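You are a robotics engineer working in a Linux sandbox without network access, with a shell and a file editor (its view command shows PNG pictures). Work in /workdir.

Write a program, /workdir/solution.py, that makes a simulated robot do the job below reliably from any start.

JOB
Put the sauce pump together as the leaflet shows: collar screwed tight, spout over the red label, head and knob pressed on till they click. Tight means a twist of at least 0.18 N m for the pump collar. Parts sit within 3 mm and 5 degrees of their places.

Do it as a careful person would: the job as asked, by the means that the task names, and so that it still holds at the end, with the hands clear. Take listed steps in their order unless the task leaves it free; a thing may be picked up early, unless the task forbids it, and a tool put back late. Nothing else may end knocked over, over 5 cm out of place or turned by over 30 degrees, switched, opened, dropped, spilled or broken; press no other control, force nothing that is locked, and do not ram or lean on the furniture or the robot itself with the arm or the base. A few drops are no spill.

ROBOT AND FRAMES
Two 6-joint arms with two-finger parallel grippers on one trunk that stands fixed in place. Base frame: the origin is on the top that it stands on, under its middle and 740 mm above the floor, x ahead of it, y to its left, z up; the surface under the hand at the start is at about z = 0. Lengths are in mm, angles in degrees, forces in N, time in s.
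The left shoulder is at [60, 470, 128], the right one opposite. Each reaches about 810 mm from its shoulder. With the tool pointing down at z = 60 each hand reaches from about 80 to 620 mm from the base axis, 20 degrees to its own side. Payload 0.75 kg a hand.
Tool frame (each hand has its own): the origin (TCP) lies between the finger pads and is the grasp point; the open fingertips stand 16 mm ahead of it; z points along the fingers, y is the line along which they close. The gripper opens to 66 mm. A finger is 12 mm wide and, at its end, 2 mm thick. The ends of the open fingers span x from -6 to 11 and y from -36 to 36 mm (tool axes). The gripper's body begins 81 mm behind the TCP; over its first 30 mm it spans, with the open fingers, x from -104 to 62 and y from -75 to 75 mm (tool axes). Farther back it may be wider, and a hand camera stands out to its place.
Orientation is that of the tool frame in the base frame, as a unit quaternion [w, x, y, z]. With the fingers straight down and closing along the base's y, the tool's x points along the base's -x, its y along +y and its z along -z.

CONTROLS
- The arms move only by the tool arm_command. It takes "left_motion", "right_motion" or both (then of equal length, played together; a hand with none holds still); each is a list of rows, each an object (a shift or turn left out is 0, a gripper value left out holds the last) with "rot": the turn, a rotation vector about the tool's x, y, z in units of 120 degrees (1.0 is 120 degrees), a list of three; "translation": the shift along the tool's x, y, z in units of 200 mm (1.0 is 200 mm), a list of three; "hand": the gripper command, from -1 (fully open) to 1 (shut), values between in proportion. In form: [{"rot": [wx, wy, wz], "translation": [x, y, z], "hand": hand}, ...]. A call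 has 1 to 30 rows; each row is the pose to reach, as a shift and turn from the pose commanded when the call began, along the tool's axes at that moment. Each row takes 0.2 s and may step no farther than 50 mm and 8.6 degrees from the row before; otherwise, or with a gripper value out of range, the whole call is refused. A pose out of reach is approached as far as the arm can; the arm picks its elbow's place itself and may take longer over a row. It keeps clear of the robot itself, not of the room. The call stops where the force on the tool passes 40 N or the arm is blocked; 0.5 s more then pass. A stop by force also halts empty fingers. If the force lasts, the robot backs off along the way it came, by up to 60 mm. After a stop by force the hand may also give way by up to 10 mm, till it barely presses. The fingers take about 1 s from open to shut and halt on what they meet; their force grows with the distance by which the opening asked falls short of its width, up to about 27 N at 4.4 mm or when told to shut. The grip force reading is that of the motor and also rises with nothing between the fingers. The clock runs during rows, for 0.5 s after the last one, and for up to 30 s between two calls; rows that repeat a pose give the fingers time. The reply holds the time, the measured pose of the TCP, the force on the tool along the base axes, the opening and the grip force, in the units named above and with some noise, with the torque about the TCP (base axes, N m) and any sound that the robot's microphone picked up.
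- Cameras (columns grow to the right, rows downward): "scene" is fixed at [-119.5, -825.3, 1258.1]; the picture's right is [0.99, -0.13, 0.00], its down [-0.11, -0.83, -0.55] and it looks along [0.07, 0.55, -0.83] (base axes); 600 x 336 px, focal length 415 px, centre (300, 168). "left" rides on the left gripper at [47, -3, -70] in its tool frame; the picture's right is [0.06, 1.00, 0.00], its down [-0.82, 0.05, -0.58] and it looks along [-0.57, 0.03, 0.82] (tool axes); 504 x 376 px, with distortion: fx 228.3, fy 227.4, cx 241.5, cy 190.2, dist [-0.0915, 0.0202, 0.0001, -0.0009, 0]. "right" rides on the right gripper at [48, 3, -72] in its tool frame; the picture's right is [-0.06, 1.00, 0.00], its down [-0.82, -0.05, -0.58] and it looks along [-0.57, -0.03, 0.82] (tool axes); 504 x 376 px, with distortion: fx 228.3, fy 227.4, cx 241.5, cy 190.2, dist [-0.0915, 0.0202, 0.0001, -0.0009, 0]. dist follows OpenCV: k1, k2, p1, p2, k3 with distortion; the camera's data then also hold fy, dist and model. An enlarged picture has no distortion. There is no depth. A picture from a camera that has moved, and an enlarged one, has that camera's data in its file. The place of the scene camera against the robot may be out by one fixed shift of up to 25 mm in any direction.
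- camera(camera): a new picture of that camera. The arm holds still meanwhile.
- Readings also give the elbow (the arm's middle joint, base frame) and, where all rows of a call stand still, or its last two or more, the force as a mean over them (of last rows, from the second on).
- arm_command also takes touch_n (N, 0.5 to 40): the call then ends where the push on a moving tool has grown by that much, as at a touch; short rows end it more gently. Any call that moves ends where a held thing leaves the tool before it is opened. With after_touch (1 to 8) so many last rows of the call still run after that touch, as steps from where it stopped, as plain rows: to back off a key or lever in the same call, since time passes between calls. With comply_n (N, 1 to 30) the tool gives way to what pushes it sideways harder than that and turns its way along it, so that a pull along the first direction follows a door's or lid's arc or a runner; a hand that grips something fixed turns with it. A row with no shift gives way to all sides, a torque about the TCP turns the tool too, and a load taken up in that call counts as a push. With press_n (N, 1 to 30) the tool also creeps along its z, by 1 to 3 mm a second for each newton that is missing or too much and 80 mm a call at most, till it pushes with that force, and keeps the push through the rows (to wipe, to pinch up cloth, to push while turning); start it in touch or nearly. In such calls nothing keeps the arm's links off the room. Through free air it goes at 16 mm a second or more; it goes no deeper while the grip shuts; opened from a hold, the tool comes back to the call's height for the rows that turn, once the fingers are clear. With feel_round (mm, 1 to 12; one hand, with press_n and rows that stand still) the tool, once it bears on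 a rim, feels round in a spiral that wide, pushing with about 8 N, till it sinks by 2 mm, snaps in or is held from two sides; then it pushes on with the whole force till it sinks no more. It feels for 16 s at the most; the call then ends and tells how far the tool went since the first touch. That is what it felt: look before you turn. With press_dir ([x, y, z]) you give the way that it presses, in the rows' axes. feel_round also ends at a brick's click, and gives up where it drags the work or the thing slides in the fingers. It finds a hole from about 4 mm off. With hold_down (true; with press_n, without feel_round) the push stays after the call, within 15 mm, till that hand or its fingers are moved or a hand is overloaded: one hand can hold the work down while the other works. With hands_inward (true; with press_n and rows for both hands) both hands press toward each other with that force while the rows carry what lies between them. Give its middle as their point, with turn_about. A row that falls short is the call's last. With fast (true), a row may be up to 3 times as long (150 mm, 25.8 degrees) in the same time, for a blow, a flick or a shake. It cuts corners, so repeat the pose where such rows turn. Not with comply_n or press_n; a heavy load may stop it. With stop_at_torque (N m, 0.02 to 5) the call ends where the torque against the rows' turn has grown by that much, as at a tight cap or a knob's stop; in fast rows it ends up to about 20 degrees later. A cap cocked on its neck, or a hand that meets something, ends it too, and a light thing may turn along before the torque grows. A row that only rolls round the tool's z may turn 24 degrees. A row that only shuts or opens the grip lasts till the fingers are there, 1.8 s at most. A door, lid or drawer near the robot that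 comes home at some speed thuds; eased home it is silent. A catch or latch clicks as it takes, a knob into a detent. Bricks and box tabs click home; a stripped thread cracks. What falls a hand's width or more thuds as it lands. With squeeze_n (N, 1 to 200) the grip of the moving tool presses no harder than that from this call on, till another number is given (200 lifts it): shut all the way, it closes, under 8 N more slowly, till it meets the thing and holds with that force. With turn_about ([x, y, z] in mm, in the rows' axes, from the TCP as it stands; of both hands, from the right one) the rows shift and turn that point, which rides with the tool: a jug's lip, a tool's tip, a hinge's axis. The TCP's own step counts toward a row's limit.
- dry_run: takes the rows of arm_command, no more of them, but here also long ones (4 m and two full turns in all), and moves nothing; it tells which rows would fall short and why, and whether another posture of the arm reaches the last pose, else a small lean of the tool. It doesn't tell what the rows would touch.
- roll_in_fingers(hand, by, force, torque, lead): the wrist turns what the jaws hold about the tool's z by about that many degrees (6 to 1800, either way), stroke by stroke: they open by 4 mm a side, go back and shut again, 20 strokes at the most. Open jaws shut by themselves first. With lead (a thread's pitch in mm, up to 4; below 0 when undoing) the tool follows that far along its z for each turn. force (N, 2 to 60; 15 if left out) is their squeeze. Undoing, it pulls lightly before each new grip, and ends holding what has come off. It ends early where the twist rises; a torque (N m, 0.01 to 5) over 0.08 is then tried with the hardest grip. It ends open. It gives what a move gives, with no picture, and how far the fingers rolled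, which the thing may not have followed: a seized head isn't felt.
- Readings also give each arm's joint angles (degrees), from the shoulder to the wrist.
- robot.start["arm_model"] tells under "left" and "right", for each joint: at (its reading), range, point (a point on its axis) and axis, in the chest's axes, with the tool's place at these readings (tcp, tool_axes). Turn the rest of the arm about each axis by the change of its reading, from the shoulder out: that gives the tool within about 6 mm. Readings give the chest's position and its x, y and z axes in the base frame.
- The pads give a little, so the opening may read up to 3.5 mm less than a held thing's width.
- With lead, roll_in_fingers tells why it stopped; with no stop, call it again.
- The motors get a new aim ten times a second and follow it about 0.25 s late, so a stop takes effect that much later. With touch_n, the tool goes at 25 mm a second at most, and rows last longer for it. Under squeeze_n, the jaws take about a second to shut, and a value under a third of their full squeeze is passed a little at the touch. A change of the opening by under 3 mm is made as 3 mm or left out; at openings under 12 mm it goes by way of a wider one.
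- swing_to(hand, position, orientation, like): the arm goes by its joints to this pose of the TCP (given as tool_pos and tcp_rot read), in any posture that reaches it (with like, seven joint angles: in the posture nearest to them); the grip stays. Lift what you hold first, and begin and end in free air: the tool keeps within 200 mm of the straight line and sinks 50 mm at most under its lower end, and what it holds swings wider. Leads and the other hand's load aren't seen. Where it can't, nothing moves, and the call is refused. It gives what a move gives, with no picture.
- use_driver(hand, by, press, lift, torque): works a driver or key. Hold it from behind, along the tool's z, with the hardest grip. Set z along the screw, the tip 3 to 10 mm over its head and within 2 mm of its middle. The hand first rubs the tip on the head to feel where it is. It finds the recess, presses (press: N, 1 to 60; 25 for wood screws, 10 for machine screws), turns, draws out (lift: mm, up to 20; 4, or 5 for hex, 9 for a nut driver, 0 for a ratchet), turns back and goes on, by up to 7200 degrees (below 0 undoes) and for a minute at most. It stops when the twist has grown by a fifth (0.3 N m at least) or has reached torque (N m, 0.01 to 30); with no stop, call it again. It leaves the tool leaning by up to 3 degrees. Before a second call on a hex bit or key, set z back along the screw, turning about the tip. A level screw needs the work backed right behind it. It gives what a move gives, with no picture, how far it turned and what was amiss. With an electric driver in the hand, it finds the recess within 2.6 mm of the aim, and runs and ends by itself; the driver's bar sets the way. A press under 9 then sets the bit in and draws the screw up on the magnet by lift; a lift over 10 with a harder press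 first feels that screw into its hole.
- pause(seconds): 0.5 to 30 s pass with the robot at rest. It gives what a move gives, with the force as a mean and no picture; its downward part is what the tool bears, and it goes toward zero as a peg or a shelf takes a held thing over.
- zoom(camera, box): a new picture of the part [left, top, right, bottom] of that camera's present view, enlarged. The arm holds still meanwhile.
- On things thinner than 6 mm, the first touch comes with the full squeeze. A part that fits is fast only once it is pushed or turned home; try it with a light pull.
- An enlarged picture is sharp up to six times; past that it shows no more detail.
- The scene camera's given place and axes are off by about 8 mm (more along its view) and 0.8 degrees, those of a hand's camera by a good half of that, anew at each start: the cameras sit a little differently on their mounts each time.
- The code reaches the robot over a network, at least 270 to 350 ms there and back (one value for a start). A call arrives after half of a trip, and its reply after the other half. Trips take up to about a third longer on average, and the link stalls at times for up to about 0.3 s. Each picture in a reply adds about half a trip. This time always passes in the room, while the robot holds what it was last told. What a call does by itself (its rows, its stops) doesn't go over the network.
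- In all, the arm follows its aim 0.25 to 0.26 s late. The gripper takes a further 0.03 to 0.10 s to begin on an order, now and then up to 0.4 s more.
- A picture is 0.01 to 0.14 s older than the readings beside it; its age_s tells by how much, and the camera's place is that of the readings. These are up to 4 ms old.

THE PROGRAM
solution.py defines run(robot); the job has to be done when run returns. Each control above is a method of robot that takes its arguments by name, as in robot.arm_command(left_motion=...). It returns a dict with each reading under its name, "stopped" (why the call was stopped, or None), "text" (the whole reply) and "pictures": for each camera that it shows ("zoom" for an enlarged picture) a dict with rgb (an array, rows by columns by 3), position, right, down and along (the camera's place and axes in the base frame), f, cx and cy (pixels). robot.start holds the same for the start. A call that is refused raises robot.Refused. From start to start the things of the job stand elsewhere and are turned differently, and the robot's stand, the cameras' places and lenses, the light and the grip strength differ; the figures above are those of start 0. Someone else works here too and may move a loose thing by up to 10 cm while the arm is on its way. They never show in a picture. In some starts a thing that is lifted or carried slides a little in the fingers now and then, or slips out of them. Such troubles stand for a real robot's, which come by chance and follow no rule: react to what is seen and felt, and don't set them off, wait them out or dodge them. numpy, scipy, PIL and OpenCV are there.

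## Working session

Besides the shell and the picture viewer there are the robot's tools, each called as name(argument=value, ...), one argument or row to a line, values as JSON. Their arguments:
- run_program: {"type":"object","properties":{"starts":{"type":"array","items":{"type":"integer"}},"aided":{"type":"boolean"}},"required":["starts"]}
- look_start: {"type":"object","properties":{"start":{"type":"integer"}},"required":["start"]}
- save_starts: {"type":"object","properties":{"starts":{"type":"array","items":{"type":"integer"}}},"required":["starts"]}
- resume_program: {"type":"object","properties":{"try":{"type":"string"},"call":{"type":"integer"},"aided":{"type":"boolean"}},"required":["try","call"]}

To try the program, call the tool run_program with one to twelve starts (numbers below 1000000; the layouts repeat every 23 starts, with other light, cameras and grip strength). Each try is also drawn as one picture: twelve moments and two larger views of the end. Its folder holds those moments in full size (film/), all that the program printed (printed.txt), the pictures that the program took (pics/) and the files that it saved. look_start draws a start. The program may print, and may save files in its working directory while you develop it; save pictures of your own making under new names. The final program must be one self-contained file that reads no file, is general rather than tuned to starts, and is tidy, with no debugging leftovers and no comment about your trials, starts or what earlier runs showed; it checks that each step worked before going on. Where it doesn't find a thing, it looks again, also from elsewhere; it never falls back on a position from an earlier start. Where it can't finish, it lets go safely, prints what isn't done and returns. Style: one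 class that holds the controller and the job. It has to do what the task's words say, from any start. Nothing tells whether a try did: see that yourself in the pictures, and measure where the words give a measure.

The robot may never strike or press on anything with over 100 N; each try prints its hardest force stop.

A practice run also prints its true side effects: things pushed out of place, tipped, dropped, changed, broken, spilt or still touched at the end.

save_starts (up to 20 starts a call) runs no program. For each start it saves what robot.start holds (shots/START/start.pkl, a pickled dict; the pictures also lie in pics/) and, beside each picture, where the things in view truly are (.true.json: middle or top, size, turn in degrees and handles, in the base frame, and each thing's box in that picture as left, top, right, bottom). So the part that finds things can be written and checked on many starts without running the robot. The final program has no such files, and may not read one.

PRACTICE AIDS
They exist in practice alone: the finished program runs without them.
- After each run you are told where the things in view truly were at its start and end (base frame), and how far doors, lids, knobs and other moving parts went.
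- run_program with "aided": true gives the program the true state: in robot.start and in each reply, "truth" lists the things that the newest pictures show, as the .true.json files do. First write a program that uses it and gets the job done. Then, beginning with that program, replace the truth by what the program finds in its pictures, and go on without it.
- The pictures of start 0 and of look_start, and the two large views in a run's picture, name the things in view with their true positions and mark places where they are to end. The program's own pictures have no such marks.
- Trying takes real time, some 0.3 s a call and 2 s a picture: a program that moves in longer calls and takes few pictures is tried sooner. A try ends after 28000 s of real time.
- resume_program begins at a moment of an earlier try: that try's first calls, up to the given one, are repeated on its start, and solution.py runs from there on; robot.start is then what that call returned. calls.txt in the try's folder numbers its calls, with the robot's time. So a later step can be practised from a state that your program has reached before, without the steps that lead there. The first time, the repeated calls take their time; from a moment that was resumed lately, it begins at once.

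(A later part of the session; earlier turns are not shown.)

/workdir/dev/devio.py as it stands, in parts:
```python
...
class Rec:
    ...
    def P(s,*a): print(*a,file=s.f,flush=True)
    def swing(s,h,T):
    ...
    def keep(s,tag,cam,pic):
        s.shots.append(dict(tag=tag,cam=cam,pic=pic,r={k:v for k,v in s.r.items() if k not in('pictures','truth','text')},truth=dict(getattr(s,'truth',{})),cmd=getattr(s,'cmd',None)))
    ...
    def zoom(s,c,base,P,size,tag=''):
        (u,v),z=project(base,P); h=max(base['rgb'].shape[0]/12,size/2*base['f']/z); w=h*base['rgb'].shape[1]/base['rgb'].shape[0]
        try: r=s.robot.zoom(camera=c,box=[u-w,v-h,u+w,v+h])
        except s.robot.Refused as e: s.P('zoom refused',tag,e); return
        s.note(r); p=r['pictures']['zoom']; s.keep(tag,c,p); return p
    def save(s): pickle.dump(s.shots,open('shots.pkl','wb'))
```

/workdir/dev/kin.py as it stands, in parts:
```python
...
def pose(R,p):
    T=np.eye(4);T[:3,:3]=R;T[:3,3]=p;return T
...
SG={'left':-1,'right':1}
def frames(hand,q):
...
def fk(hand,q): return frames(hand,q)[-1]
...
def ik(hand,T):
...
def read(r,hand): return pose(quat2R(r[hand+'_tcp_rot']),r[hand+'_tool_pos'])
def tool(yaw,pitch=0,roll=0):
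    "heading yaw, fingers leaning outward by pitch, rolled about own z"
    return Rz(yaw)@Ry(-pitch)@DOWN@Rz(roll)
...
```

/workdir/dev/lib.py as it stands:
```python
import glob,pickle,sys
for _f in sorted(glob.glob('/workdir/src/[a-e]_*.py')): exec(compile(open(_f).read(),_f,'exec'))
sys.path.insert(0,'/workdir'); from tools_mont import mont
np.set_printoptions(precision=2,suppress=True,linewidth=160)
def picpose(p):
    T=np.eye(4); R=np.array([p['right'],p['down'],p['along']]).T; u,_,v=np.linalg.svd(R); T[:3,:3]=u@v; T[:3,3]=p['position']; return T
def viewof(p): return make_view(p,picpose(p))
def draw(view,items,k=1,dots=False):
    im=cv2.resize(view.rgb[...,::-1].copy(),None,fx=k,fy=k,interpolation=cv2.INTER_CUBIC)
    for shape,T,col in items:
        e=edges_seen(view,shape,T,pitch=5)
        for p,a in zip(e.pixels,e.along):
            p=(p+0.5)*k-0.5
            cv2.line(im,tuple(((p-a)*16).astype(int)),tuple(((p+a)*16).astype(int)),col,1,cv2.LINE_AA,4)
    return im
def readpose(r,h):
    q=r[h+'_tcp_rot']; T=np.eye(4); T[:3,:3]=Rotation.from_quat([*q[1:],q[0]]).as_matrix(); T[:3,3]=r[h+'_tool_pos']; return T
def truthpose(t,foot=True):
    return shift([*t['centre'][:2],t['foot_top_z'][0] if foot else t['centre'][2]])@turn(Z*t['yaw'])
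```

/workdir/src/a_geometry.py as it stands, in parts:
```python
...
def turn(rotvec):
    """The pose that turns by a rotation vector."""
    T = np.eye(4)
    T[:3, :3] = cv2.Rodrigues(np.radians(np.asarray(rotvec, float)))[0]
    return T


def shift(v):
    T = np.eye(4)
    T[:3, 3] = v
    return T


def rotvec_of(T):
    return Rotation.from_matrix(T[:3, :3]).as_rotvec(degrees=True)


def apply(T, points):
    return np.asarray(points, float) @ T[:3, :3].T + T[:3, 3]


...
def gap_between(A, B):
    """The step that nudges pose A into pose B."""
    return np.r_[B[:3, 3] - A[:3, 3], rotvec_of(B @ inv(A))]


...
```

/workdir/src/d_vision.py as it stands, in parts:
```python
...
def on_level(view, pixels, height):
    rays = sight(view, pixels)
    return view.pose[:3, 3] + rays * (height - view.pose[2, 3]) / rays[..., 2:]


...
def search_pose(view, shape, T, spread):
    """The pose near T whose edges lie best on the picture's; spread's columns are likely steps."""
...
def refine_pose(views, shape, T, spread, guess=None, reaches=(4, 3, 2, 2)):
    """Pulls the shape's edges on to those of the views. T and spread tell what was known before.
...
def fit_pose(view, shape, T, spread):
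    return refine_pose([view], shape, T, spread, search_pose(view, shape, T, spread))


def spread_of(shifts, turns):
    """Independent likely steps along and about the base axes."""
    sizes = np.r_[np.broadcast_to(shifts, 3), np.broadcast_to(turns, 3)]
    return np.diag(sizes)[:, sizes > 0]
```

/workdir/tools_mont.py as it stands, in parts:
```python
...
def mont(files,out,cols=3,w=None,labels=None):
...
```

View /workdir/tmp/m1.png

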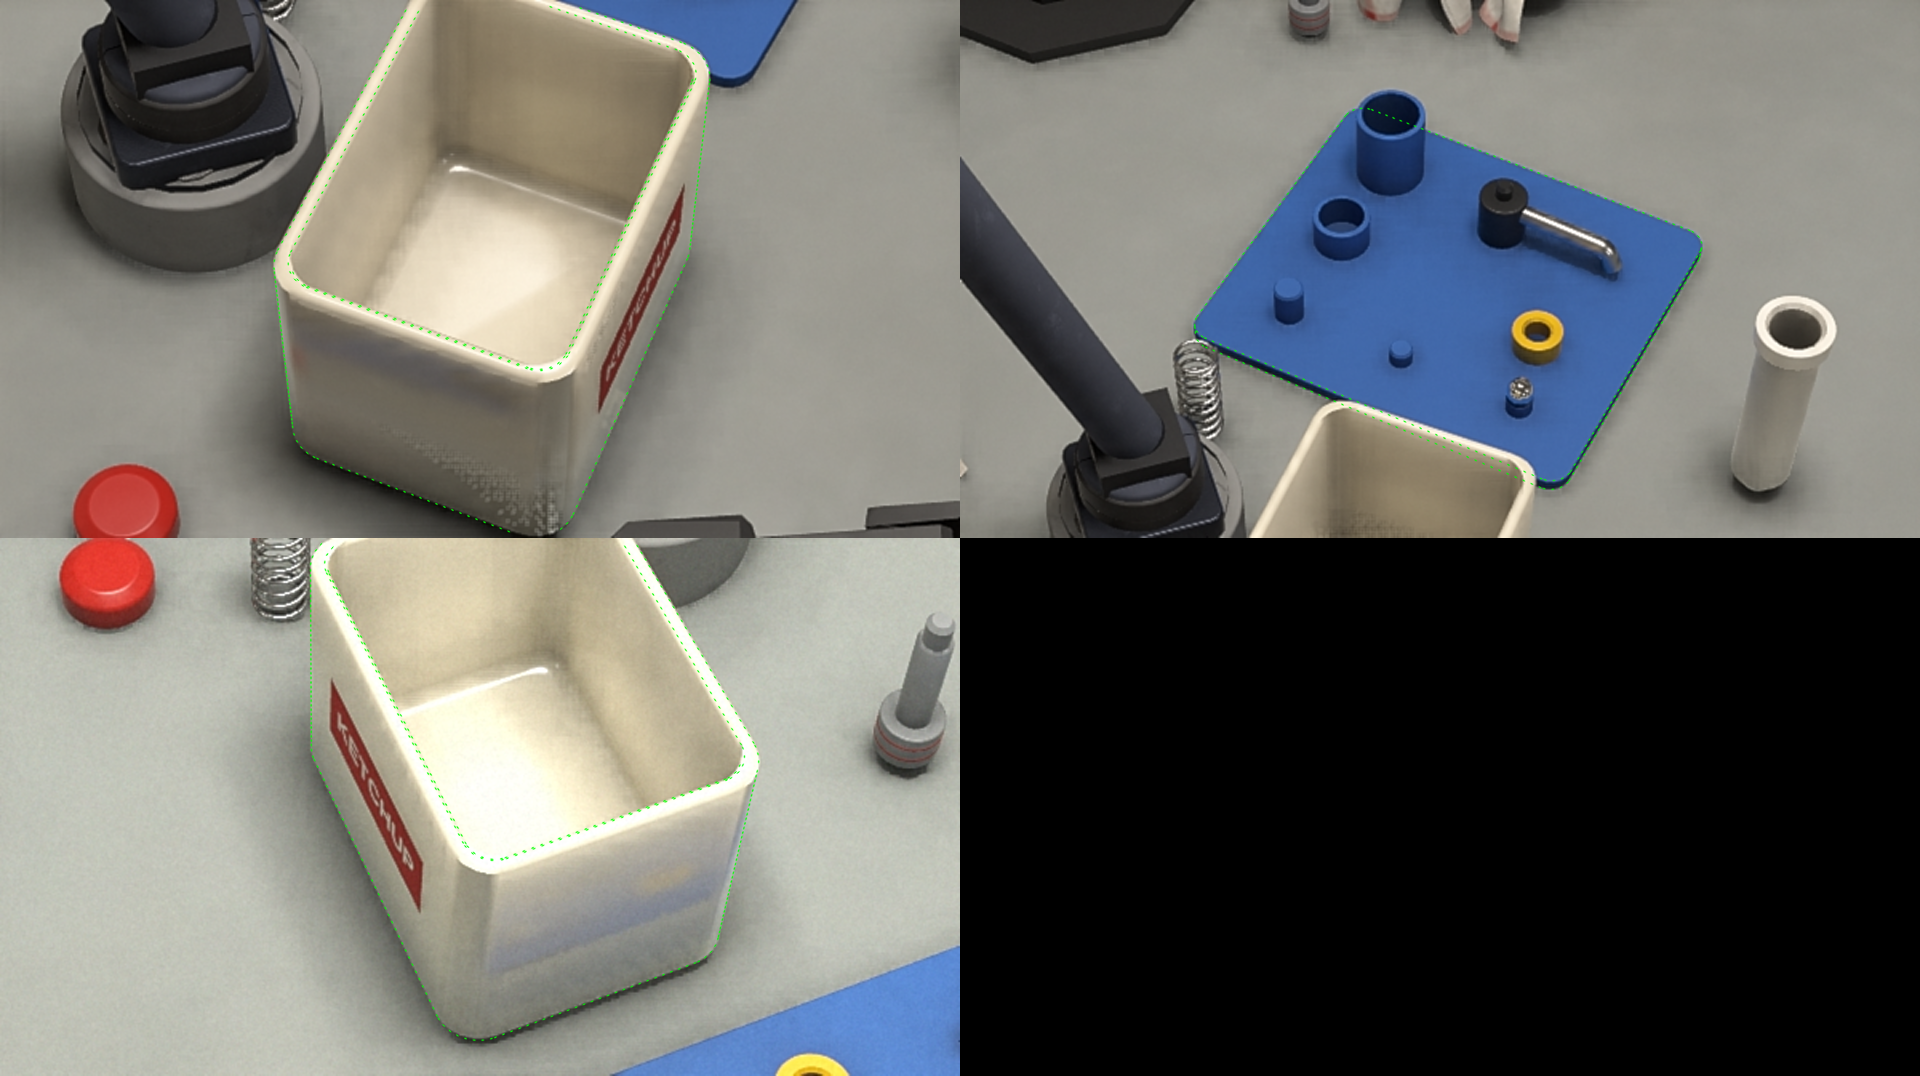

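```bash
cd /workdir
cat > tmp/t2.py <<'E'
exec(open('/workdir/dev/lib.py').read())
S=pickle.load(open(f'runs/008_start3/shots.pkl','rb'))
s=[s for s in S if s['tag']=='blue peg board'][0]
v=viewof(s['pic']); T=truthpose(s['truth'][s['tag']]); f=fit_pose(v,SHAPES['board'],T,spread_of(12,1))
v.pose=inv(f.pose)@v.pose
for n,(x,y),h in [('big',(1391,114),54),('mid',(1342,213),26),('piston',(1288,286),30),('ring',(1401,348),16),('ball',(1520,388),23),('head',(1504,189),47)]:
    print(n,on_level(v,np.array([(x-960)/1.6,y/1.6]),h))
E
python3 tmp/t2.py
cat > tmp/t3.py <<'E'
exec(open('/workdir/dev/lib.py').read())
import copy
def placed(shape,T):
    out=[]
    for p in shape:
        p=copy.copy(p); p.frame=T@p.frame; out.append(p)
    return out
ims=[];D=[]
for run in sys.argv[1:]:
    S=pickle.load(open(f'runs/{run}/shots.pkl','rb'))
    for s in S:
        if s['tag']!='cal': continue
        v=viewof(s['pic']); B=truthpose(s['truth']['blue peg board']); C=truthpose(s['truth']['sauce crock'])
        shape=SHAPES['board']+placed(SHAPES['crock'],inv(B)@C)
        arm=B[:3,3]-v.pose[:3,3]
        L=spread_of(8,3.5); 
        for k in range(3): L[:3,3+k]=np.radians(np.cross(L[3:,3+k],arm))
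        g=search_pose(v,shape,B,L); g=search_pose(v,shape,g,L*0.3)
        f=refine_pose([v],shape,B,L*5,g,(4,4,3,3,2,2,2))
        true=B@inv(f.pose)@v.pose; R=readpose(s['r'],s['cam']); tt=true@inv(v.pose)@R
        E=inv(R)@tt; q=np.array(s['r'][s['cam']+'_joint angles'])[[0,1,3,4,5,6]]
        print(run,s['cam'][0],'%.2f'%f.seen,np.round(q).astype(int),'base',np.round(gap_between(R,tt),1),'tool',np.round(np.r_[E[:3,3],rotvec_of(E)],1))
        D.append(dict(run=run,h=s['cam'],seen=f.seen,R=R,tt=tt,q=q,cam=v.pose,true=true,cmd=s['cmd'],cover=f.cover,B=B,force=s['r'][s['cam']+'_ft_force']))
        ims.append(draw(v,[(shape,f.pose,(0,255,0))]))
pickle.dump(D,open('tmp/cal.pkl','wb'))
mont(ims[::10],'tmp/m1.png',4)
E
python3 tmp/t3.py 008_start3 008_start16 > tmp/o.txt; head -62 tmp/o.txt | cut -c10-
```

```text
big [60.24 70.02 54.  ]
mid [ 3.11 71.37 26.  ]
piston [-61.93  70.46  30.  ]
ring [-61.56   0.22  16.  ]
ball [-61.41 -71.63  23.  ]
head [44.34 -9.55 47.  ]
3 l 0.63 [ 68 -45 135   0  63   0] base [-2.3  0.4 -5.3  1.9  2.1 -0.4] tool [ 3.6 -2.   4.1  1.3  2.5 -0.2]
3 l 0.53 [69  4 90  0 91  0] base [ 0.3  4.3 -2.8  1.8  3.  -0.4] tool [3.7 1.8 3.1 2.1 2.8 0.6]
3 l 0.42 [66  6 91  0 83  0] base [-0.1  4.5 -3.6  1.5  2.8 -0.3] tool [4.2 1.7 3.6 1.9 2.5 0.3]
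3 l 0.49 [67 -8 97  0 86  0] base [-0.7  3.2 -3.8  1.8  2.7 -0.5] tool [3.5 0.6 3.6 1.8 2.7 0.3]
3 l 0.49 [ 63  -7 100   0  85   0] base [-0.7  3.1 -3.6  1.5  2.9 -0.4] tool [3.2 0.8 3.5 1.9 2.6 0.4]
3 l 0.58 [70 -1 86  0 98  0] base [-0.4  2.  -2.8  2.3  2.7 -0.4] tool [1.9 0.3 2.9 1.7 3.1 0.5]
3 l 0.45 [ 63 -28 126   0  64   0] base [-0.4  1.9 -5.4  1.5  2.6 -0.2] tool [ 3.5  0.5  4.5  1.6  2.5 -0.3]
3 l 0.53 [ 70  24  58   0 116   0] base [ 2.4  5.3 -1.6  1.9  3.3 -0.6] tool [3.5 4.  2.8 2.2 3.  1.3]
3 l 0.58 [ 68  -4  82   0 105   0] base [-1.5  0.8 -2.9  2.3  2.6 -0.7] tool [ 1.2 -1.1  3.   1.6  3.1  0.7]
3 l 0.61 [ 68 -38 133   0  60   0] base [-1.6  1.1 -5.1  1.9  2.2 -0.3] tool [ 3.6 -1.1  4.   1.3  2.6 -0.3]
3 l 0.56 [ 71  18  69   0 106   0] base [ 1.1  5.9 -2.   1.9  3.  -0.5] tool [4.6 2.9 3.1 2.1 2.7 1. ]
3 l 0.54 [ 64 -28 107   0  88   0] base [-2.2 -1.3 -3.2  2.2  2.5 -0.6] tool [ 0.5 -2.6  3.1  1.4  3.1  0.3]
3 l 0.55 [70  2 92  0 92  0] base [-0.1  4.8 -2.9  1.8  2.9 -0.4] tool [4.2 1.6 3.4 2.  2.7 0.6]
3 l 0.50 [  57    0   93    2   82 -126] base [-7.2 11.9 -2.3  1.3  1.6 -0.6] tool [ -8.  -11.5   1.1   1.2  -1.7   0.5]
3 l 0.50 [ 72   2  81  -2 106  15] base [ 1.8  4.5 -2.7  1.9  2.9 -0.5] tool [2.3 3.8 3.3 1.3 3.1 0.9]
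3 l 0.79 [ 69   2  77  -7 105 -52] base [-2.4  6.8 -3.6  2.3  2.9 -0.5] tool [ 4.2 -5.5  4.1  3.6  0.6  1. ]
3 l 0.77 [ 83 -10 106 -12  77 119] base [10.4  9.1 -4.7  2.3  1.7  0.2] tool [-13.    2.8   6.   -2.9   0.1   0.2]
3 l 0.88 [101 -35 127 -22  69 163] base [13.5 10.3 -7.6  2.8  0.4  0.7] tool [-17.2  -2.6   6.6  -1.8  -2.3   0.1]
3 l 0.80 [136 -49 145 -45  88  14] base [ 9.8  6.8 -8.2  3.2 -1.   2.2] tool [12.1 -2.5  7.6  1.   3.8  0.6]
3 l 0.86 [67 21 70  2 98 72] base [ 5.4  6.9 -2.7  1.2  2.5 -0.5] tool [-6.3  6.   3.  -1.5  2.3  0.7]
3 l 0.87 [ 93 -25 115 -17  70 153] base [10.9 14.3 -7.9  1.9  0.7  0.1] tool [-18.9   1.5   4.9  -1.6  -1.3   0.1]
3 l 0.57 [74  6 90 -2 95 27] base [ 2.9  5.8 -2.6  1.8  2.9 -0.2] tool [1.7 5.7 3.6 0.8 3.2 0.7]
3 l 0.82 [ 11  -9 119  40  88 -22] base [ 1.9 -6.1  9.8 -1.9  1.9 -1.4] tool [ -3.9 -10.2  -4.1   2.5   1.7   0.6]
3 l 0.81 [70  4 81  2 98 79] base [ 7.3 -0.9 -3.7  2.9  2.6 -0.2] tool [-7.2 -2.1  3.4 -3.2  2.1  0.1]
3 l 0.57 [ 56  -8  96   7  86 -21] base [-3.4 -0.2 -2.1  1.5  2.8 -0.9] tool [ 0.8 -3.2  2.3  2.5  2.2  0.4]
3 l 0.47 [  61    2   84    2   93 -115] base [-0.1  7.6 -3.   2.5  3.2 -1. ] tool [ 0.5 -7.7  2.7  2.7 -3.1  0.8]
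3 l 0.73 [ 70  12  81   0 101  29] base [ 3.6  6.3 -2.   1.3  3.2 -0.4] tool [0.8 6.9 3.1 0.9 3.2 1. ]
3 l 0.76 [68  2 87  0 93 50] base [ 8.2 10.6 -3.5  0.1  3.6 -0.6] tool [-4.9 12.5  3.7  0.9  3.5  0.7]
3 l 0.70 [ 67  27  62  -1 110 -37] base [-0.5  8.5 -0.5  1.6  3.5 -0.4] tool [ 7.6 -2.2  3.1  3.6  0.9  1.3]
3 l 0.75 [ 72  19  56   0 120  56] base [ 1.2  0.4 -4.6  2.9  1.8 -0.8] tool [-1.7 -0.3  4.4 -2.4  2.3  0.9]
3 l 0.76 [ 88 -18 116 -14  72 121] base [10.1 13.  -6.   1.7  1.2  0. ] tool [-14.5   7.9   5.9  -2.1   0.2   0.2]
3 l 0.74 [ 70  15  55  -7 118 -76] base [-1.7  9.4 -3.2  2.4  2.8 -0.7] tool [ 3.8 -8.1  4.5  3.5 -0.7  1.3]
3 l 0.78 [ 74 -28 126  -5  60  69] base [ 6.1  8.7 -6.4  0.9  2.1 -0. ] tool [-3.8 11.1  3.9 -0.7  2.1 -0.6]
3 l 0.73 [ 66  27  54  -2 116 -79] base [-0.5  9.9 -1.1  2.1  3.5 -0.7] tool [ 5.2 -7.6  3.8  3.7 -1.3  1.5]
3 l 0.60 [  48  -26  118   13   69 -132] base [-2.6  1.9 -3.7  1.9  2.8 -1. ] tool [-2.7 -3.2  2.5  2.  -2.9 -0. ]
3 l 0.80 [108 -35 117 -23  93  24] base [ 3.9  6.9 -8.5  3.1  0.7  0.5] tool [8.4 2.1 7.8 0.2 3.2 0.5]
3 l 0.73 [ 83 -17 100 -16  93 -27] base [-2.9  7.2 -5.2  3.   1.9  0.4] tool [ 5.7 -6.2  4.   2.8  2.2  0.4]
3 l 0.68 [ 71   4  72   0 104  50] base [11.1  2.  -2.3  2.1  3.7 -0.5] tool [-9.6  5.8  2.3 -0.6  4.2  0.5]
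3 l 0.78 [ 78 -14  96 -10  95 -19] base [-0.1  5.5 -5.5  2.6  2.5 -0.3] tool [ 5.4 -1.6  5.3  2.7  2.2  0.8]
3 l 0.80 [ 37  -8 111  27  81 -67] base [-3.6 -1.8  3.4 -0.1  3.2 -1.7] tool [-3.3 -3.9 -1.4  3.5 -0.3  0.5]
3 r 0.88 [75  9 82  0 66  0] base [-5.   0.2  7.9  2.1  6.5 -4.3] tool [-2.   4.9 -7.7 -4.6 -0.4  6.6]
3 r 0.75 [ 77 -16 119   0  41   0] base [-1.6 -0.5  6.7  2.1  7.2 -4.6] tool [-3.2  1.5 -5.9 -3.4 -0.4  8.2]
3 r 0.83 [ 76  30  36   0 108   0] base [-3.1  2.2  7.1  1.5  5.8 -2.4] tool [-2.1  3.5 -6.9 -5.7 -0.   3. ]
3 r 0.82 [ 76 -16 110   0  56   0] base [-5.2  0.   7.5  2.   7.  -4. ] tool [-2.6  5.  -7.1 -4.3 -0.2  7. ]
3 r 0.78 [ 75 -16 114   0  50   0] base [-3.7 -0.3  7.3  2.2  7.  -4.3] tool [-2.9  3.4 -6.8 -3.9 -0.3  7.5]
3 r 0.88 [76  7 83  0 67  0] base [-5.8  0.4  7.7  2.   6.5 -4.2] tool [-2.   5.7 -7.5 -4.6 -0.3  6.5]
3 r 0.80 [ 75  -8 110   0  45   0] base [ 0.7 -0.4  7.1  2.   7.7 -4.5] tool [-3.7 -0.8 -6.1 -4.3  0.1  8.1]
3 r 0.87 [76 24 50  0 94  0] base [-4.4  2.6  8.   1.5  6.1 -3. ] tool [-3.1  5.  -7.5 -5.5  0.1  4.3]
3 r 0.85 [74 10 74  0 80  0] base [-6.   1.2  7.1  2.1  6.3 -3.9] tool [-1.5  6.1 -7.  -5.3 -0.3  5.5]
3 r 0.84 [73 15 69  0 81  0] base [-4.8  2.1  7.7  2.   6.2 -3.8] tool [-2.7  5.3 -7.3 -5.3 -0.1  5.4]
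3 r 0.89 [74  7 90  0 58  0] base [-3.9 -0.5  7.5  2.3  6.5 -4.7] tool [-1.9  3.6 -7.5 -4.2 -0.4  7.2]
3 r 0.86 [74 23 67  0 71  0] base [-2.7  1.1  8.   1.9  6.5 -4.3] tool [-2.8  2.9 -7.5 -5.  -0.1  6.2]
3 r 0.78 [74 15 73  0 75  0] base [-4.5  1.1  7.2  2.1  6.4 -4.2] tool [-1.8  4.6 -7.  -5.3 -0.3  5.9]
3 r 0.91 [ 52  28  63  30  84 -39] base [ 2.2  0.9 16.9  2.6  5.8 -4. ] tool [ -7.4   3.7 -14.9  -4.1  -4.1   4.8]
3 r 0.72 [ 78 -19 128  -6  29  29] base [ 3.  -2.8  6.7  2.3  7.3 -4.8] tool [-4.1 -2.4 -6.2 -2.4  0.7  8.7]
3 r 0.74 [ 67  17  75   6  73 -54] base [-5.9 -0.6  7.9  2.1  6.  -4.6] tool [-4.3  4.3 -7.8 -2.9 -4.   6.1]
3 r 0.78 [ 64  17  70  14  79 -76] base [-7.7 -1.7  9.9  2.   5.6 -3.9] tool [-7.5  4.5 -9.2 -0.8 -4.7  5.3]
3 r 0.51 [  55    0  100   29   55 -120] base [-6.5 -0.9 12.4  2.2  5.1 -4.9] tool [ -8.9  -4.2 -10.1   2.2  -1.9   6.8]
3 r 0.63 [  57   37   47   31   84 -164] base [ 0.9 -9.6 12.2  2.1  5.1 -4. ] tool [ -5.   -0.  -14.7   4.8   0.2   4.9]
3 r 0.53 [  56   21   63   18   81 -124] base [-4.4 -6.8 10.2  2.5  5.2 -4. ] tool [ -5.6   2.4 -11.5   2.9  -3.3   5.5]
16 l 0.59 [ 53 -51 137   0  67   0] base [-2.9 -2.  -1.5 -2.1  1.5  1.2] tool [ 0.8 -3.6  1.2  1.6 -0.8 -2.2]
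16 l 0.53 [54 -2 96  0 90  0] base [-5.4 -2.8 -2.3 -1.1  0.6  1.4] tool [ 0.7 -6.1  2.3  1.3 -0.6 -1.3]
```

```bash
cd /workdir; cat > tmp/t4.py <<'E'
exec(open('/workdir/dev/lib.py').read())
import kin
from scipy.optimize import least_squares
D=pickle.load(open('tmp/cal.pkl','rb'))
def small(v): return shift(v[:3])@turn(v[3:])
def model(d,p,use):
    h=d['h']; q=d['qq'].copy(); k=0
    def take(n):
        nonlocal k; k+=n; return p[k-n:k]
    B=np.eye(4);Tl=np.eye(4)
    if 'off' in use: q=q+take(6)
    if 'gain' in use: q=q+take(6)*(d['qq']-d['q0'])/100
    if 'sag' in use: q=q+take(6)*d['tau']
    if 'back' in use: q=q+take(6)*d['sg']*.3
    if 'base' in use: S=shift([60,-kin.SG[h]*470,0]); B=S@small(take(6)*[1,1,1,.3,.3,.3])@inv(S)
    if 'tool' in use: Tl=small(take(6)*[3,3,3,1,1,1])
    return B@kin.fk(h,q)@Tl
for run in ['008_start3','008_start16']:
  for h in ['left','right']:
    ds=[d for d in D if d['run']==run and d['h']==h]
    prev=None
    for d in ds:
        d['qq']=min(kin.ik(h,d['R']),key=lambda q:norm(q-d['q'])); F=kin.frames(h,d['qq'])
        ax=[F[0][:3,2]*kin.SG[h],F[1][:3,1],F[2][:3,1],F[3][:3,2]*kin.SG[h],F[4][:3,1],F[5][:3,2]*kin.SG[h]]
        org=[F[0][:3,3],F[1][:3,3],F[2][:3,3],F[3][:3,3],F[4][:3,3],F[5][:3,3]]
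        ms=[(2,.8,(F[1][:3,3]+F[2][:3,3])/2),(3,.7,(F[2][:3,3]+F[3][:3,3])/2),(6,.7,apply(F[5],[-15,0,-110]))]
        d['tau']=np.array([sum(m*9.8*np.cross(c-org[j],-Z)@ax[j]/1000 for n,m,c in ms if j<n) for j in range(6)])*[0,.2,.3,1,1,1]
        d['sg']=np.sign(d['qq']-prev)*(abs(d['qq']-prev)>.5) if prev is not None else np.zeros(6); prev=d['qq']
    for d in ds: d['q0']=np.mean([d['qq'] for d in ds],0)
    for use in [['off'],['off','tool'],['off','tool','base'],['off','tool','sag'],['off','tool','back'],['off','tool','gain'],['off','tool','sag','back'],['off','tool','sag','back','base','gain']]:
        def errs(p):
            out=[]
            for d in ds:
                cam=model(d,p,use)@inv(d['R'])@d['cam']
                out.append(gap_between(d['B'],cam@inv(d['true'])@d['B']))
            return np.array(out)
        W=[np.linalg.cholesky(inv(d['cover']+np.diag([.3,.3,.3,.1,.1,.1])**2)).T for d in ds]
        res=lambda p: np.r_[np.concatenate([w@e for w,e in zip(W,errs(p))]),p/8]
        r=least_squares(res,np.zeros(6*len(use)),loss='soft_l1',max_nfev=15)
        e=errs(r.x); print(run[9:],h,use,'cost %.0f'%r.cost,'rms',np.sqrt((e**2).mean(0)))
        if len(use) in(2,4): print('     ',np.round(r.x,1).reshape(-1,6).tolist())
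E
sed -i 's#^import glob,pickle,sys#import glob,pickle,sys; sys.path.insert(0,"/workdir/dev")#' dev/lib.py; time python3 tmp/t4.py
```

```text
3 left ['off'] cost 415 rms [4.33 2.84 2.06 0.79 0.44 0.22]
3 left ['off', 'tool'] cost 92 rms [0.74 0.76 0.73 0.56 0.45 0.21]
      [[-1.6, 0.0, -0.4, 1.5, 2.8, -1.0], [-1.5, -1.0, 1.8, 0.3, 0.2, 1.0]]
3 left ['off', 'tool', 'base'] cost 62 rms [0.5  0.64 0.59 0.5  0.4  0.17]
3 left ['off', 'tool', 'sag'] cost 84 rms [0.72 0.73 0.73 0.56 0.43 0.21]
3 left ['off', 'tool', 'back'] cost 86 rms [0.69 0.73 0.73 0.55 0.46 0.22]
3 left ['off', 'tool', 'gain'] cost 79 rms [0.58 0.7  0.78 0.53 0.44 0.21]
3 left ['off', 'tool', 'sag', 'back'] cost 80 rms [0.66 0.7  0.75 0.55 0.43 0.22]
      [[-1.6, 0.4, 0.3, 1.5, 2.6, -1.0], [-0.0, -0.3, -0.6, -0.5, -0.5, -1.1], [-0.1, 0.0, 0.0, 0.0, 0.1, 0.0], [-1.3, -1.0, 1.3, 0.3, 0.2, 1.0]]
3 left ['off', 'tool', 'sag', 'back', 'base', 'gain'] cost 53 rms [0.48 0.59 0.65 0.49 0.37 0.17]
3 right ['off'] cost 201 rms [2.06 3.93 1.88 0.25 0.76 0.33]
3 right ['off', 'tool'] cost 35 rms [0.7  0.71 0.49 0.39 0.31 0.24]
      [[-1.6, -0.5, 0.0, 4.9, 0.2, 1.6], [-0.6, 0.5, -0.8, -1.0, -0.0, 1.6]]
3 right ['off', 'tool', 'base'] cost 25 rms [0.57 0.57 0.49 0.26 0.31 0.22]
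3 right ['off', 'tool', 'sag'] cost 45 rms [0.72 0.66 0.41 0.28 0.32 0.53]
3 right ['off', 'tool', 'back'] cost 25 rms [0.58 0.61 0.53 0.28 0.28 0.19]
3 right ['off', 'tool', 'gain'] cost 19 rms [0.52 0.48 0.38 0.27 0.28 0.17]
3 right ['off', 'tool', 'sag', 'back'] cost 87 rms [1.11 0.66 0.56 0.25 0.44 0.8 ]
      [[-1.7, -0.7, 0.0, 5.0, 0.1, 1.1], [0.0, 0.2, 0.1, -0.1, 0.3, -0.0], [0.3, 0.1, 0.0, -0.0, -0.0, 0.1], [-0.9, 0.4, -1.0, -0.9, -0.1, 1.1]]
3 right ['off', 'tool', 'sag', 'back', 'base', 'gain'] cost 96 rms [0.82 0.76 0.59 0.25 0.5  0.97]
16 left ['off'] cost 349 rms [1.8  2.63 1.27 0.57 0.88 0.29]
16 left ['off', 'tool'] cost 142 rms [1.03 0.68 1.08 0.51 0.82 0.22]
      [[0.3, -0.4, 0.3, 0.9, -0.8, 0.9], [0.4, -0.5, 1.1, 0.2, 0.3, -0.9]]
16 left ['off', 'tool', 'base'] cost 98 rms [0.58 0.47 0.71 0.51 0.82 0.2 ]
16 left ['off', 'tool', 'sag'] cost 109 rms [0.76 0.52 0.85 0.51 0.85 0.21]
16 left ['off', 'tool', 'back'] cost 123 rms [0.83 0.63 0.96 0.51 0.82 0.24]
16 left ['off', 'tool', 'gain'] cost 105 rms [0.7  0.53 0.79 0.51 0.82 0.22]
16 left ['off', 'tool', 'sag', 'back'] cost 99 rms [0.67 0.51 0.8  0.5  0.84 0.22]
      [[0.4, -0.7, 0.6, 0.9, -0.6, 0.9], [0.0, 0.5, -0.4, 0.8, 0.5, -1.6], [0.1, -0.2, -0.1, -0.0, 0.1, 0.1], [0.3, -0.5, 1.3, 0.2, 0.2, -0.9]]
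16 left ['off', 'tool', 'sag', 'back', 'base', 'gain'] cost 90 rms [0.54 0.48 0.68 0.53 0.8  0.2 ]
16 right ['off'] cost 51 rms [0.77 0.51 0.58 0.24 0.51 0.26]
16 right ['off', 'tool'] cost 30 rms [0.5  0.49 0.45 0.28 0.27 0.23]
      [[-0.1, -0.9, 0.3, -0.2, 0.8, 0.9], [-0.3, -0.7, 0.8, -0.5, 0.3, 0.9]]
16 right ['off', 'tool', 'base'] cost 24 rms [0.35 0.48 0.37 0.24 0.12 0.2 ]
16 right ['off', 'tool', 'sag'] cost 29 rms [0.5  0.48 0.37 0.28 0.24 0.23]
16 right ['off', 'tool', 'back'] cost 27 rms [0.57 0.55 0.37 0.28 0.27 0.25]
16 right ['off', 'tool', 'gain'] cost 28 rms [0.54 0.45 0.4  0.28 0.23 0.25]
16 right ['off', 'tool', 'sag', 'back'] cost 26 rms [0.58 0.52 0.34 0.28 0.26 0.24]
      [[-0.1, -0.4, -0.0, -0.2, 0.9, 0.9], [0.0, -0.1, 0.2, -0.4, -0.7, 7.4], [0.0, -0.0, 0.0, 0.3, -0.0, -1.0], [-0.1, -0.6, 0.3, -0.5, 0.3, 0.9]]
16 right ['off', 'tool', 'sag', 'back', 'base', 'gain'] cost 20 rms [0.45 0.45 0.32 0.23 0.14 0.21]
real	0m38.791s
user	0m41.047s
sys	0m0.076s
```

```bash
cd /workdir
cat > tmp/t5.py <<'E'
exec(open('/workdir/dev/lib.py').read())
import kin
D=pickle.load(open('tmp/cal.pkl','rb'))
for run in ['008_start3','008_start16']:
  for h in ['left','right']:
    ds=[d for d in D if d['run']==run and d['h']==h]; prev=None; A=[]
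    for d in ds:
        q=min(kin.ik(h,d['R']),key=lambda q:norm(q-d['q'])); c=min(kin.ik(h,d['cmd']),key=lambda q:norm(q-d['q'])); F=kin.frames(h,q)
        ax=[F[0][:3,2]*kin.SG[h],F[1][:3,1],F[2][:3,1],F[3][:3,2]*kin.SG[h],F[4][:3,1],F[5][:3,2]*kin.SG[h]]
        org=[F[k][:3,3] for k in range(6)]
        ms=[(2,.8,(F[1][:3,3]+F[2][:3,3])/2),(3,.7,(F[2][:3,3]+F[3][:3,3])/2),(6,.7,apply(F[5],[-15,0,-110]))]
        tau=np.array([sum(m*9.8*np.cross(cc-org[j],-Z)@ax[j]/1000 for n,m,cc in ms if j<n) for j in range(6)])
        if prev is not None: A.append((c-q,c-prev,tau))
        prev=c
    A=np.array(A)
    for j in range(6):
        m=abs(A[:,1,j])>3; M=np.c_[np.sign(A[m,1,j]),A[m,2,j],np.ones(m.sum())]; x=np.linalg.lstsq(M,A[m,0,j],rcond=None)[0]
        print(run,h,j,m.sum(),x,'rms %.3f'%np.std(M@x-A[m,0,j]),'tau',A[m,2,j].min().round(2),A[m,2,j].max().round(2))
E
python3 tmp/t5.py
cat > solution.py <<'E'
import sys; sys.path.insert(0,'/workdir/dev')
from devio import *
def run(robot):
    s=Rec(robot)
    for h in ['left','right']:
        s.swing(h,pose(tool(SG[h]*60,-30),[330,-SG[h]*250+100,230]))
        for g in [-1,-0.2,0.4,1,-1]:
            s.r=robot.arm_command(**{h+'_motion':[{'hand':g}]*3})
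            s.P(h,g,s.r[h+'_finger_gap'],s.r[h+'_gripper_force'],s.r['clock'])
            s.cam(h,'finger')
            r=robot.zoom(camera=h,box=[130,100,370,280]); s.keep('fingerzoom',h,r['pictures']['zoom'])
        s.swing(h,pose(tool(-20*SG[h]),[330,-550*SG[h],300]))
    if robot.start['pictures']['scene']['position'][0]>900:
        s.swing('right',pose(tool(90,0),[330,-130,260]))
        s.swing('left',pose(tool(-90,70,170),[330,90,290]))
        s.cam('left','side')
        r=robot.zoom(camera='scene',box=[100,30,400,200]); s.keep('side','scene',r['pictures']['zoom'])
        s.swing('right',pose(tool(90,0,90),[330,-130,260]))
        s.cam('left','side')
        r=robot.zoom(camera='scene',box=[100,30,400,200]); s.keep('side','scene',r['pictures']['zoom'])
    s.save()
E
```

```text
008_start3 left 0 33 [ 0.34  0.   -0.02] rms 0.094 tau 0.0 0.0
008_start3 left 1 35 [ 0.48 -0.2   0.13] rms 0.156 tau -0.17 6.3
008_start3 left 2 35 [ 0.44 -0.34  0.55] rms 0.111 tau 2.84 3.42
008_start3 left 3 20 [ 0.1  -0.63  0.11] rms 0.108 tau -0.4 0.45
008_start3 left 4 36 [ 0.1  -0.48 -0.02] rms 0.128 tau -0.15 0.35
008_start3 left 5 27 [ 0.23  0.57 -0.02] rms 0.167 tau -0.07 0.07
008_start3 right 0 4 [0.2  0.   0.06] rms 0.109 tau 0.0 0.0
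008_start3 right 1 17 [ 0.69 -0.2   0.19] rms 0.174 tau 2.7 7.11
008_start3 right 2 19 [ 0.39  0.99 -3.87] rms 0.244 tau 2.99 3.47
008_start3 right 3 6 [ 0.15 -0.97 -0.1 ] rms 0.125 tau -0.36 0.07
008_start3 right 4 18 [ 0.17 -0.9   0.1 ] rms 0.238 tau 0.03 0.47
008_start3 right 5 7 [ 0.42 -2.92 -0.06] rms 0.125 tau -0.06 0.04
008_start16 left 0 32 [ 0.31  0.   -0.01] rms 0.113 tau 0.0 0.0
008_start16 left 1 34 [ 0.43 -0.18  0.07] rms 0.177 tau -0.4 5.8
008_start16 left 2 34 [ 0.48 -0.05 -0.44] rms 0.124 tau 2.85 3.44
008_start16 left 3 21 [ 0.1  -0.74  0.05] rms 0.136 tau -0.4 0.46
008_start16 left 4 35 [ 0.13 -0.78  0.05] rms 0.124 tau -0.15 0.35
008_start16 left 5 27 [ 0.29 -1.24 -0.06] rms 0.175 tau -0.07 0.07
008_start16 right 0 5 [ 0.22  0.   -0.09] rms 0.096 tau 0.0 0.0
008_start16 right 1 15 [ 0.68 -0.24  0.33] rms 0.148 tau 4.29 7.7
008_start16 right 2 17 [ 0.6  -4.04 13.13] rms 0.446 tau 3.04 3.49
008_start16 right 3 7 [ 0.03 -1.36 -0.03] rms 0.108 tau -0.32 0.07
008_start16 right 4 17 [ 0.31  3.82 -1.54] rms 0.315 tau 0.2 0.47
008_start16 right 5 7 [ 0.61 -2.7  -0.07] rms 0.109 tau -0.06 0.06
```

run_program(
  starts=[13,3],
)

```text
start 13: the program ran to its end; ended at 41 s after 40 calls; force stops 0; side effects: none; picture: runs/009_start13/film.png
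truly, at the start (base frame, mm): sauce crock middle [161.0, 3.0, 60.0], turned 46.0 degrees; crock lid middle [-157.0, -174.0, 23.0], turned 52.0 degrees; pump cylinder middle [368.0, 314.0, 64.0], turned -85.0 degrees; valve ball middle [295.0, 132.0, 16.0], turned -75.0 degrees; pump spring middle [327.0, 30.0, 12.0], turned -136.0 degrees; pump piston middle [94.0, 103.0, 43.0], turned -170.0 degrees; portion ring middle [232.0, 147.0, 15.0], turned 45.0 degrees; pump collar middle [100.0, -331.0, 13.0], turned 128.0 degrees; spout head middle [346.0, 187.0, 18.0], turned 10.0 degrees; pump knob middle [-107.0, -312.0, 17.0], turned 19.0 degrees; glass cloth middle [397.0, 453.0, 24.0], its own corners [[373.0, 357.0, 13.0], [314.0, 478.0, 1.0], [406.0, 472.0, 58.0], [549.0, 420.0, 2.0]], 25% lying open; blue peg board middle [276.0, 191.0, 27.0], turned 45.0 degrees
truly, at the end (base frame, mm): sauce crock middle [161.0, 3.0, 60.0], turned 46.0 degrees; crock lid middle [-157.0, -174.0, 23.0], turned 52.0 degrees; pump cylinder middle [368.0, 314.0, 64.0], turned -85.0 degrees; valve ball middle [295.0, 132.0, 16.0], turned -75.0 degrees; pump spring middle [327.0, 30.0, 12.0], turned -136.0 degrees; pump piston middle [94.0, 103.0, 43.0], turned -170.0 degrees; portion ring middle [232.0, 147.0, 15.0], turned 45.0 degrees; pump collar middle [100.0, -331.0, 13.0], turned 128.0 degrees; spout head middle [346.0, 187.0, 18.0], turned 10.0 degrees; pump knob middle [-107.0, -312.0, 17.0], turned 19.0 degrees; blue peg board middle [276.0, 191.0, 27.0], turned 45.0 degrees; glass cloth middle [397.0, 453.0, 24.0], its own corners [[373.0, 357.0, 13.0], [314.0, 478.0, 1.0], [406.0, 472.0, 58.0], [549.0, 420.0, 2.0]], 25% lying open

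start 3: the program ran to its end; ended at 37 s after 33 calls; force stops 0; side effects: none; picture: runs/009_start3/film.png
truly, at the start (base frame, mm): sauce crock middle [88.0, -110.0, 60.0], turned 50.0 degrees; crock lid middle [-206.0, -235.0, 23.0], turned 43.0 degrees; pump cylinder middle [320.0, -52.0, 64.0], turned -15.0 degrees; valve ball middle [212.0, 25.0, 23.0], turned 45.0 degrees; pump spring middle [46.0, 70.0, 31.0], turned 8.0 degrees; pump piston middle [188.0, 347.0, 43.0], turned -176.0 degrees; portion ring middle [235.0, 63.0, 15.0], turned -108.0 degrees; pump collar middle [-78.0, -319.0, 21.0], turned 109.0 degrees; spout head middle [266.0, 127.0, 28.0], turned 45.0 degrees; pump knob middle [-64.0, -146.0, 9.0], turned 10.0 degrees; blue peg board middle [205.0, 120.0, 27.0], turned 45.0 degrees; glass cloth middle [326.0, 383.0, 24.0], its own corners [[303.0, 286.0, 13.0], [243.0, 407.0, 1.0], [336.0, 401.0, 58.0], [478.0, 349.0, 2.0]], 25% lying open
truly, at the end (base frame, mm): sauce crock middle [88.0, -110.0, 60.0], turned 50.0 degrees; crock lid middle [-206.0, -235.0, 23.0], turned 43.0 degrees; pump cylinder middle [320.0, -52.0, 64.0], turned -15.0 degrees; pump spring middle [46.0, 70.0, 31.0], turned 8.0 degrees; pump piston middle [188.0, 347.0, 43.0], turned -176.0 degrees; portion ring middle [235.0, 63.0, 15.0], turned -108.0 degrees; pump collar middle [-78.0, -319.0, 21.0], turned 109.0 degrees; spout head middle [266.0, 127.0, 28.0], turned 45.0 degrees; pump knob middle [-64.0, -146.0, 9.0], turned 10.0 degrees; glass cloth middle [326.0, 383.0, 24.0], its own corners [[303.0, 286.0, 13.0], [243.0, 407.0, 1.0], [336.0, 401.0, 58.0], [478.0, 349.0, 2.0]], 25% lying open
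```

```bash
cd /workdir; cat runs/009_start13/log.txt; python3 - <<'E'
exec(open('/workdir/dev/lib.py').read())
S=pickle.load(open('runs/009_start13/shots.pkl','rb'));S3=pickle.load(open('runs/009_start3/shots.pkl','rb'))
g=lambda s:(255*(s['pic']['rgb'][...,::-1]/255.)**0.6).astype(np.uint8)
z=[s for s in S if s['tag']=='fingerzoom'];z3=[s for s in S3 if s['tag']=='fingerzoom']
L=[z[0],z[5],z[7],z[8],z3[0],z3[5]]+[s for s in S if s['tag']=='finger'][5:7]+[s for s in S if s['tag']=='side']
mont([g(s) for s in L],'tmp/m1.png',4,labels=[s['cam']+str(s['r'].get(s['cam']+'_finger_gap')) for s in L])
E
```

```text
left -1 66.0 0.1 2.8
left -0.2 40.1 0.1 5.5
left 0.4 19.9 0.0 8.3
left 1 0.0 21.7 11.0
left -1 66.0 0.0 14.1
no ik [ 330. -150.  230.]
right -1 66.0 0.1 18.4
right -0.2 40.1 0.2 21.1
right 0.4 19.9 0.1 23.8
right 1 0.0 22.2 26.4
right -1 66.0 0.1 29.4
```

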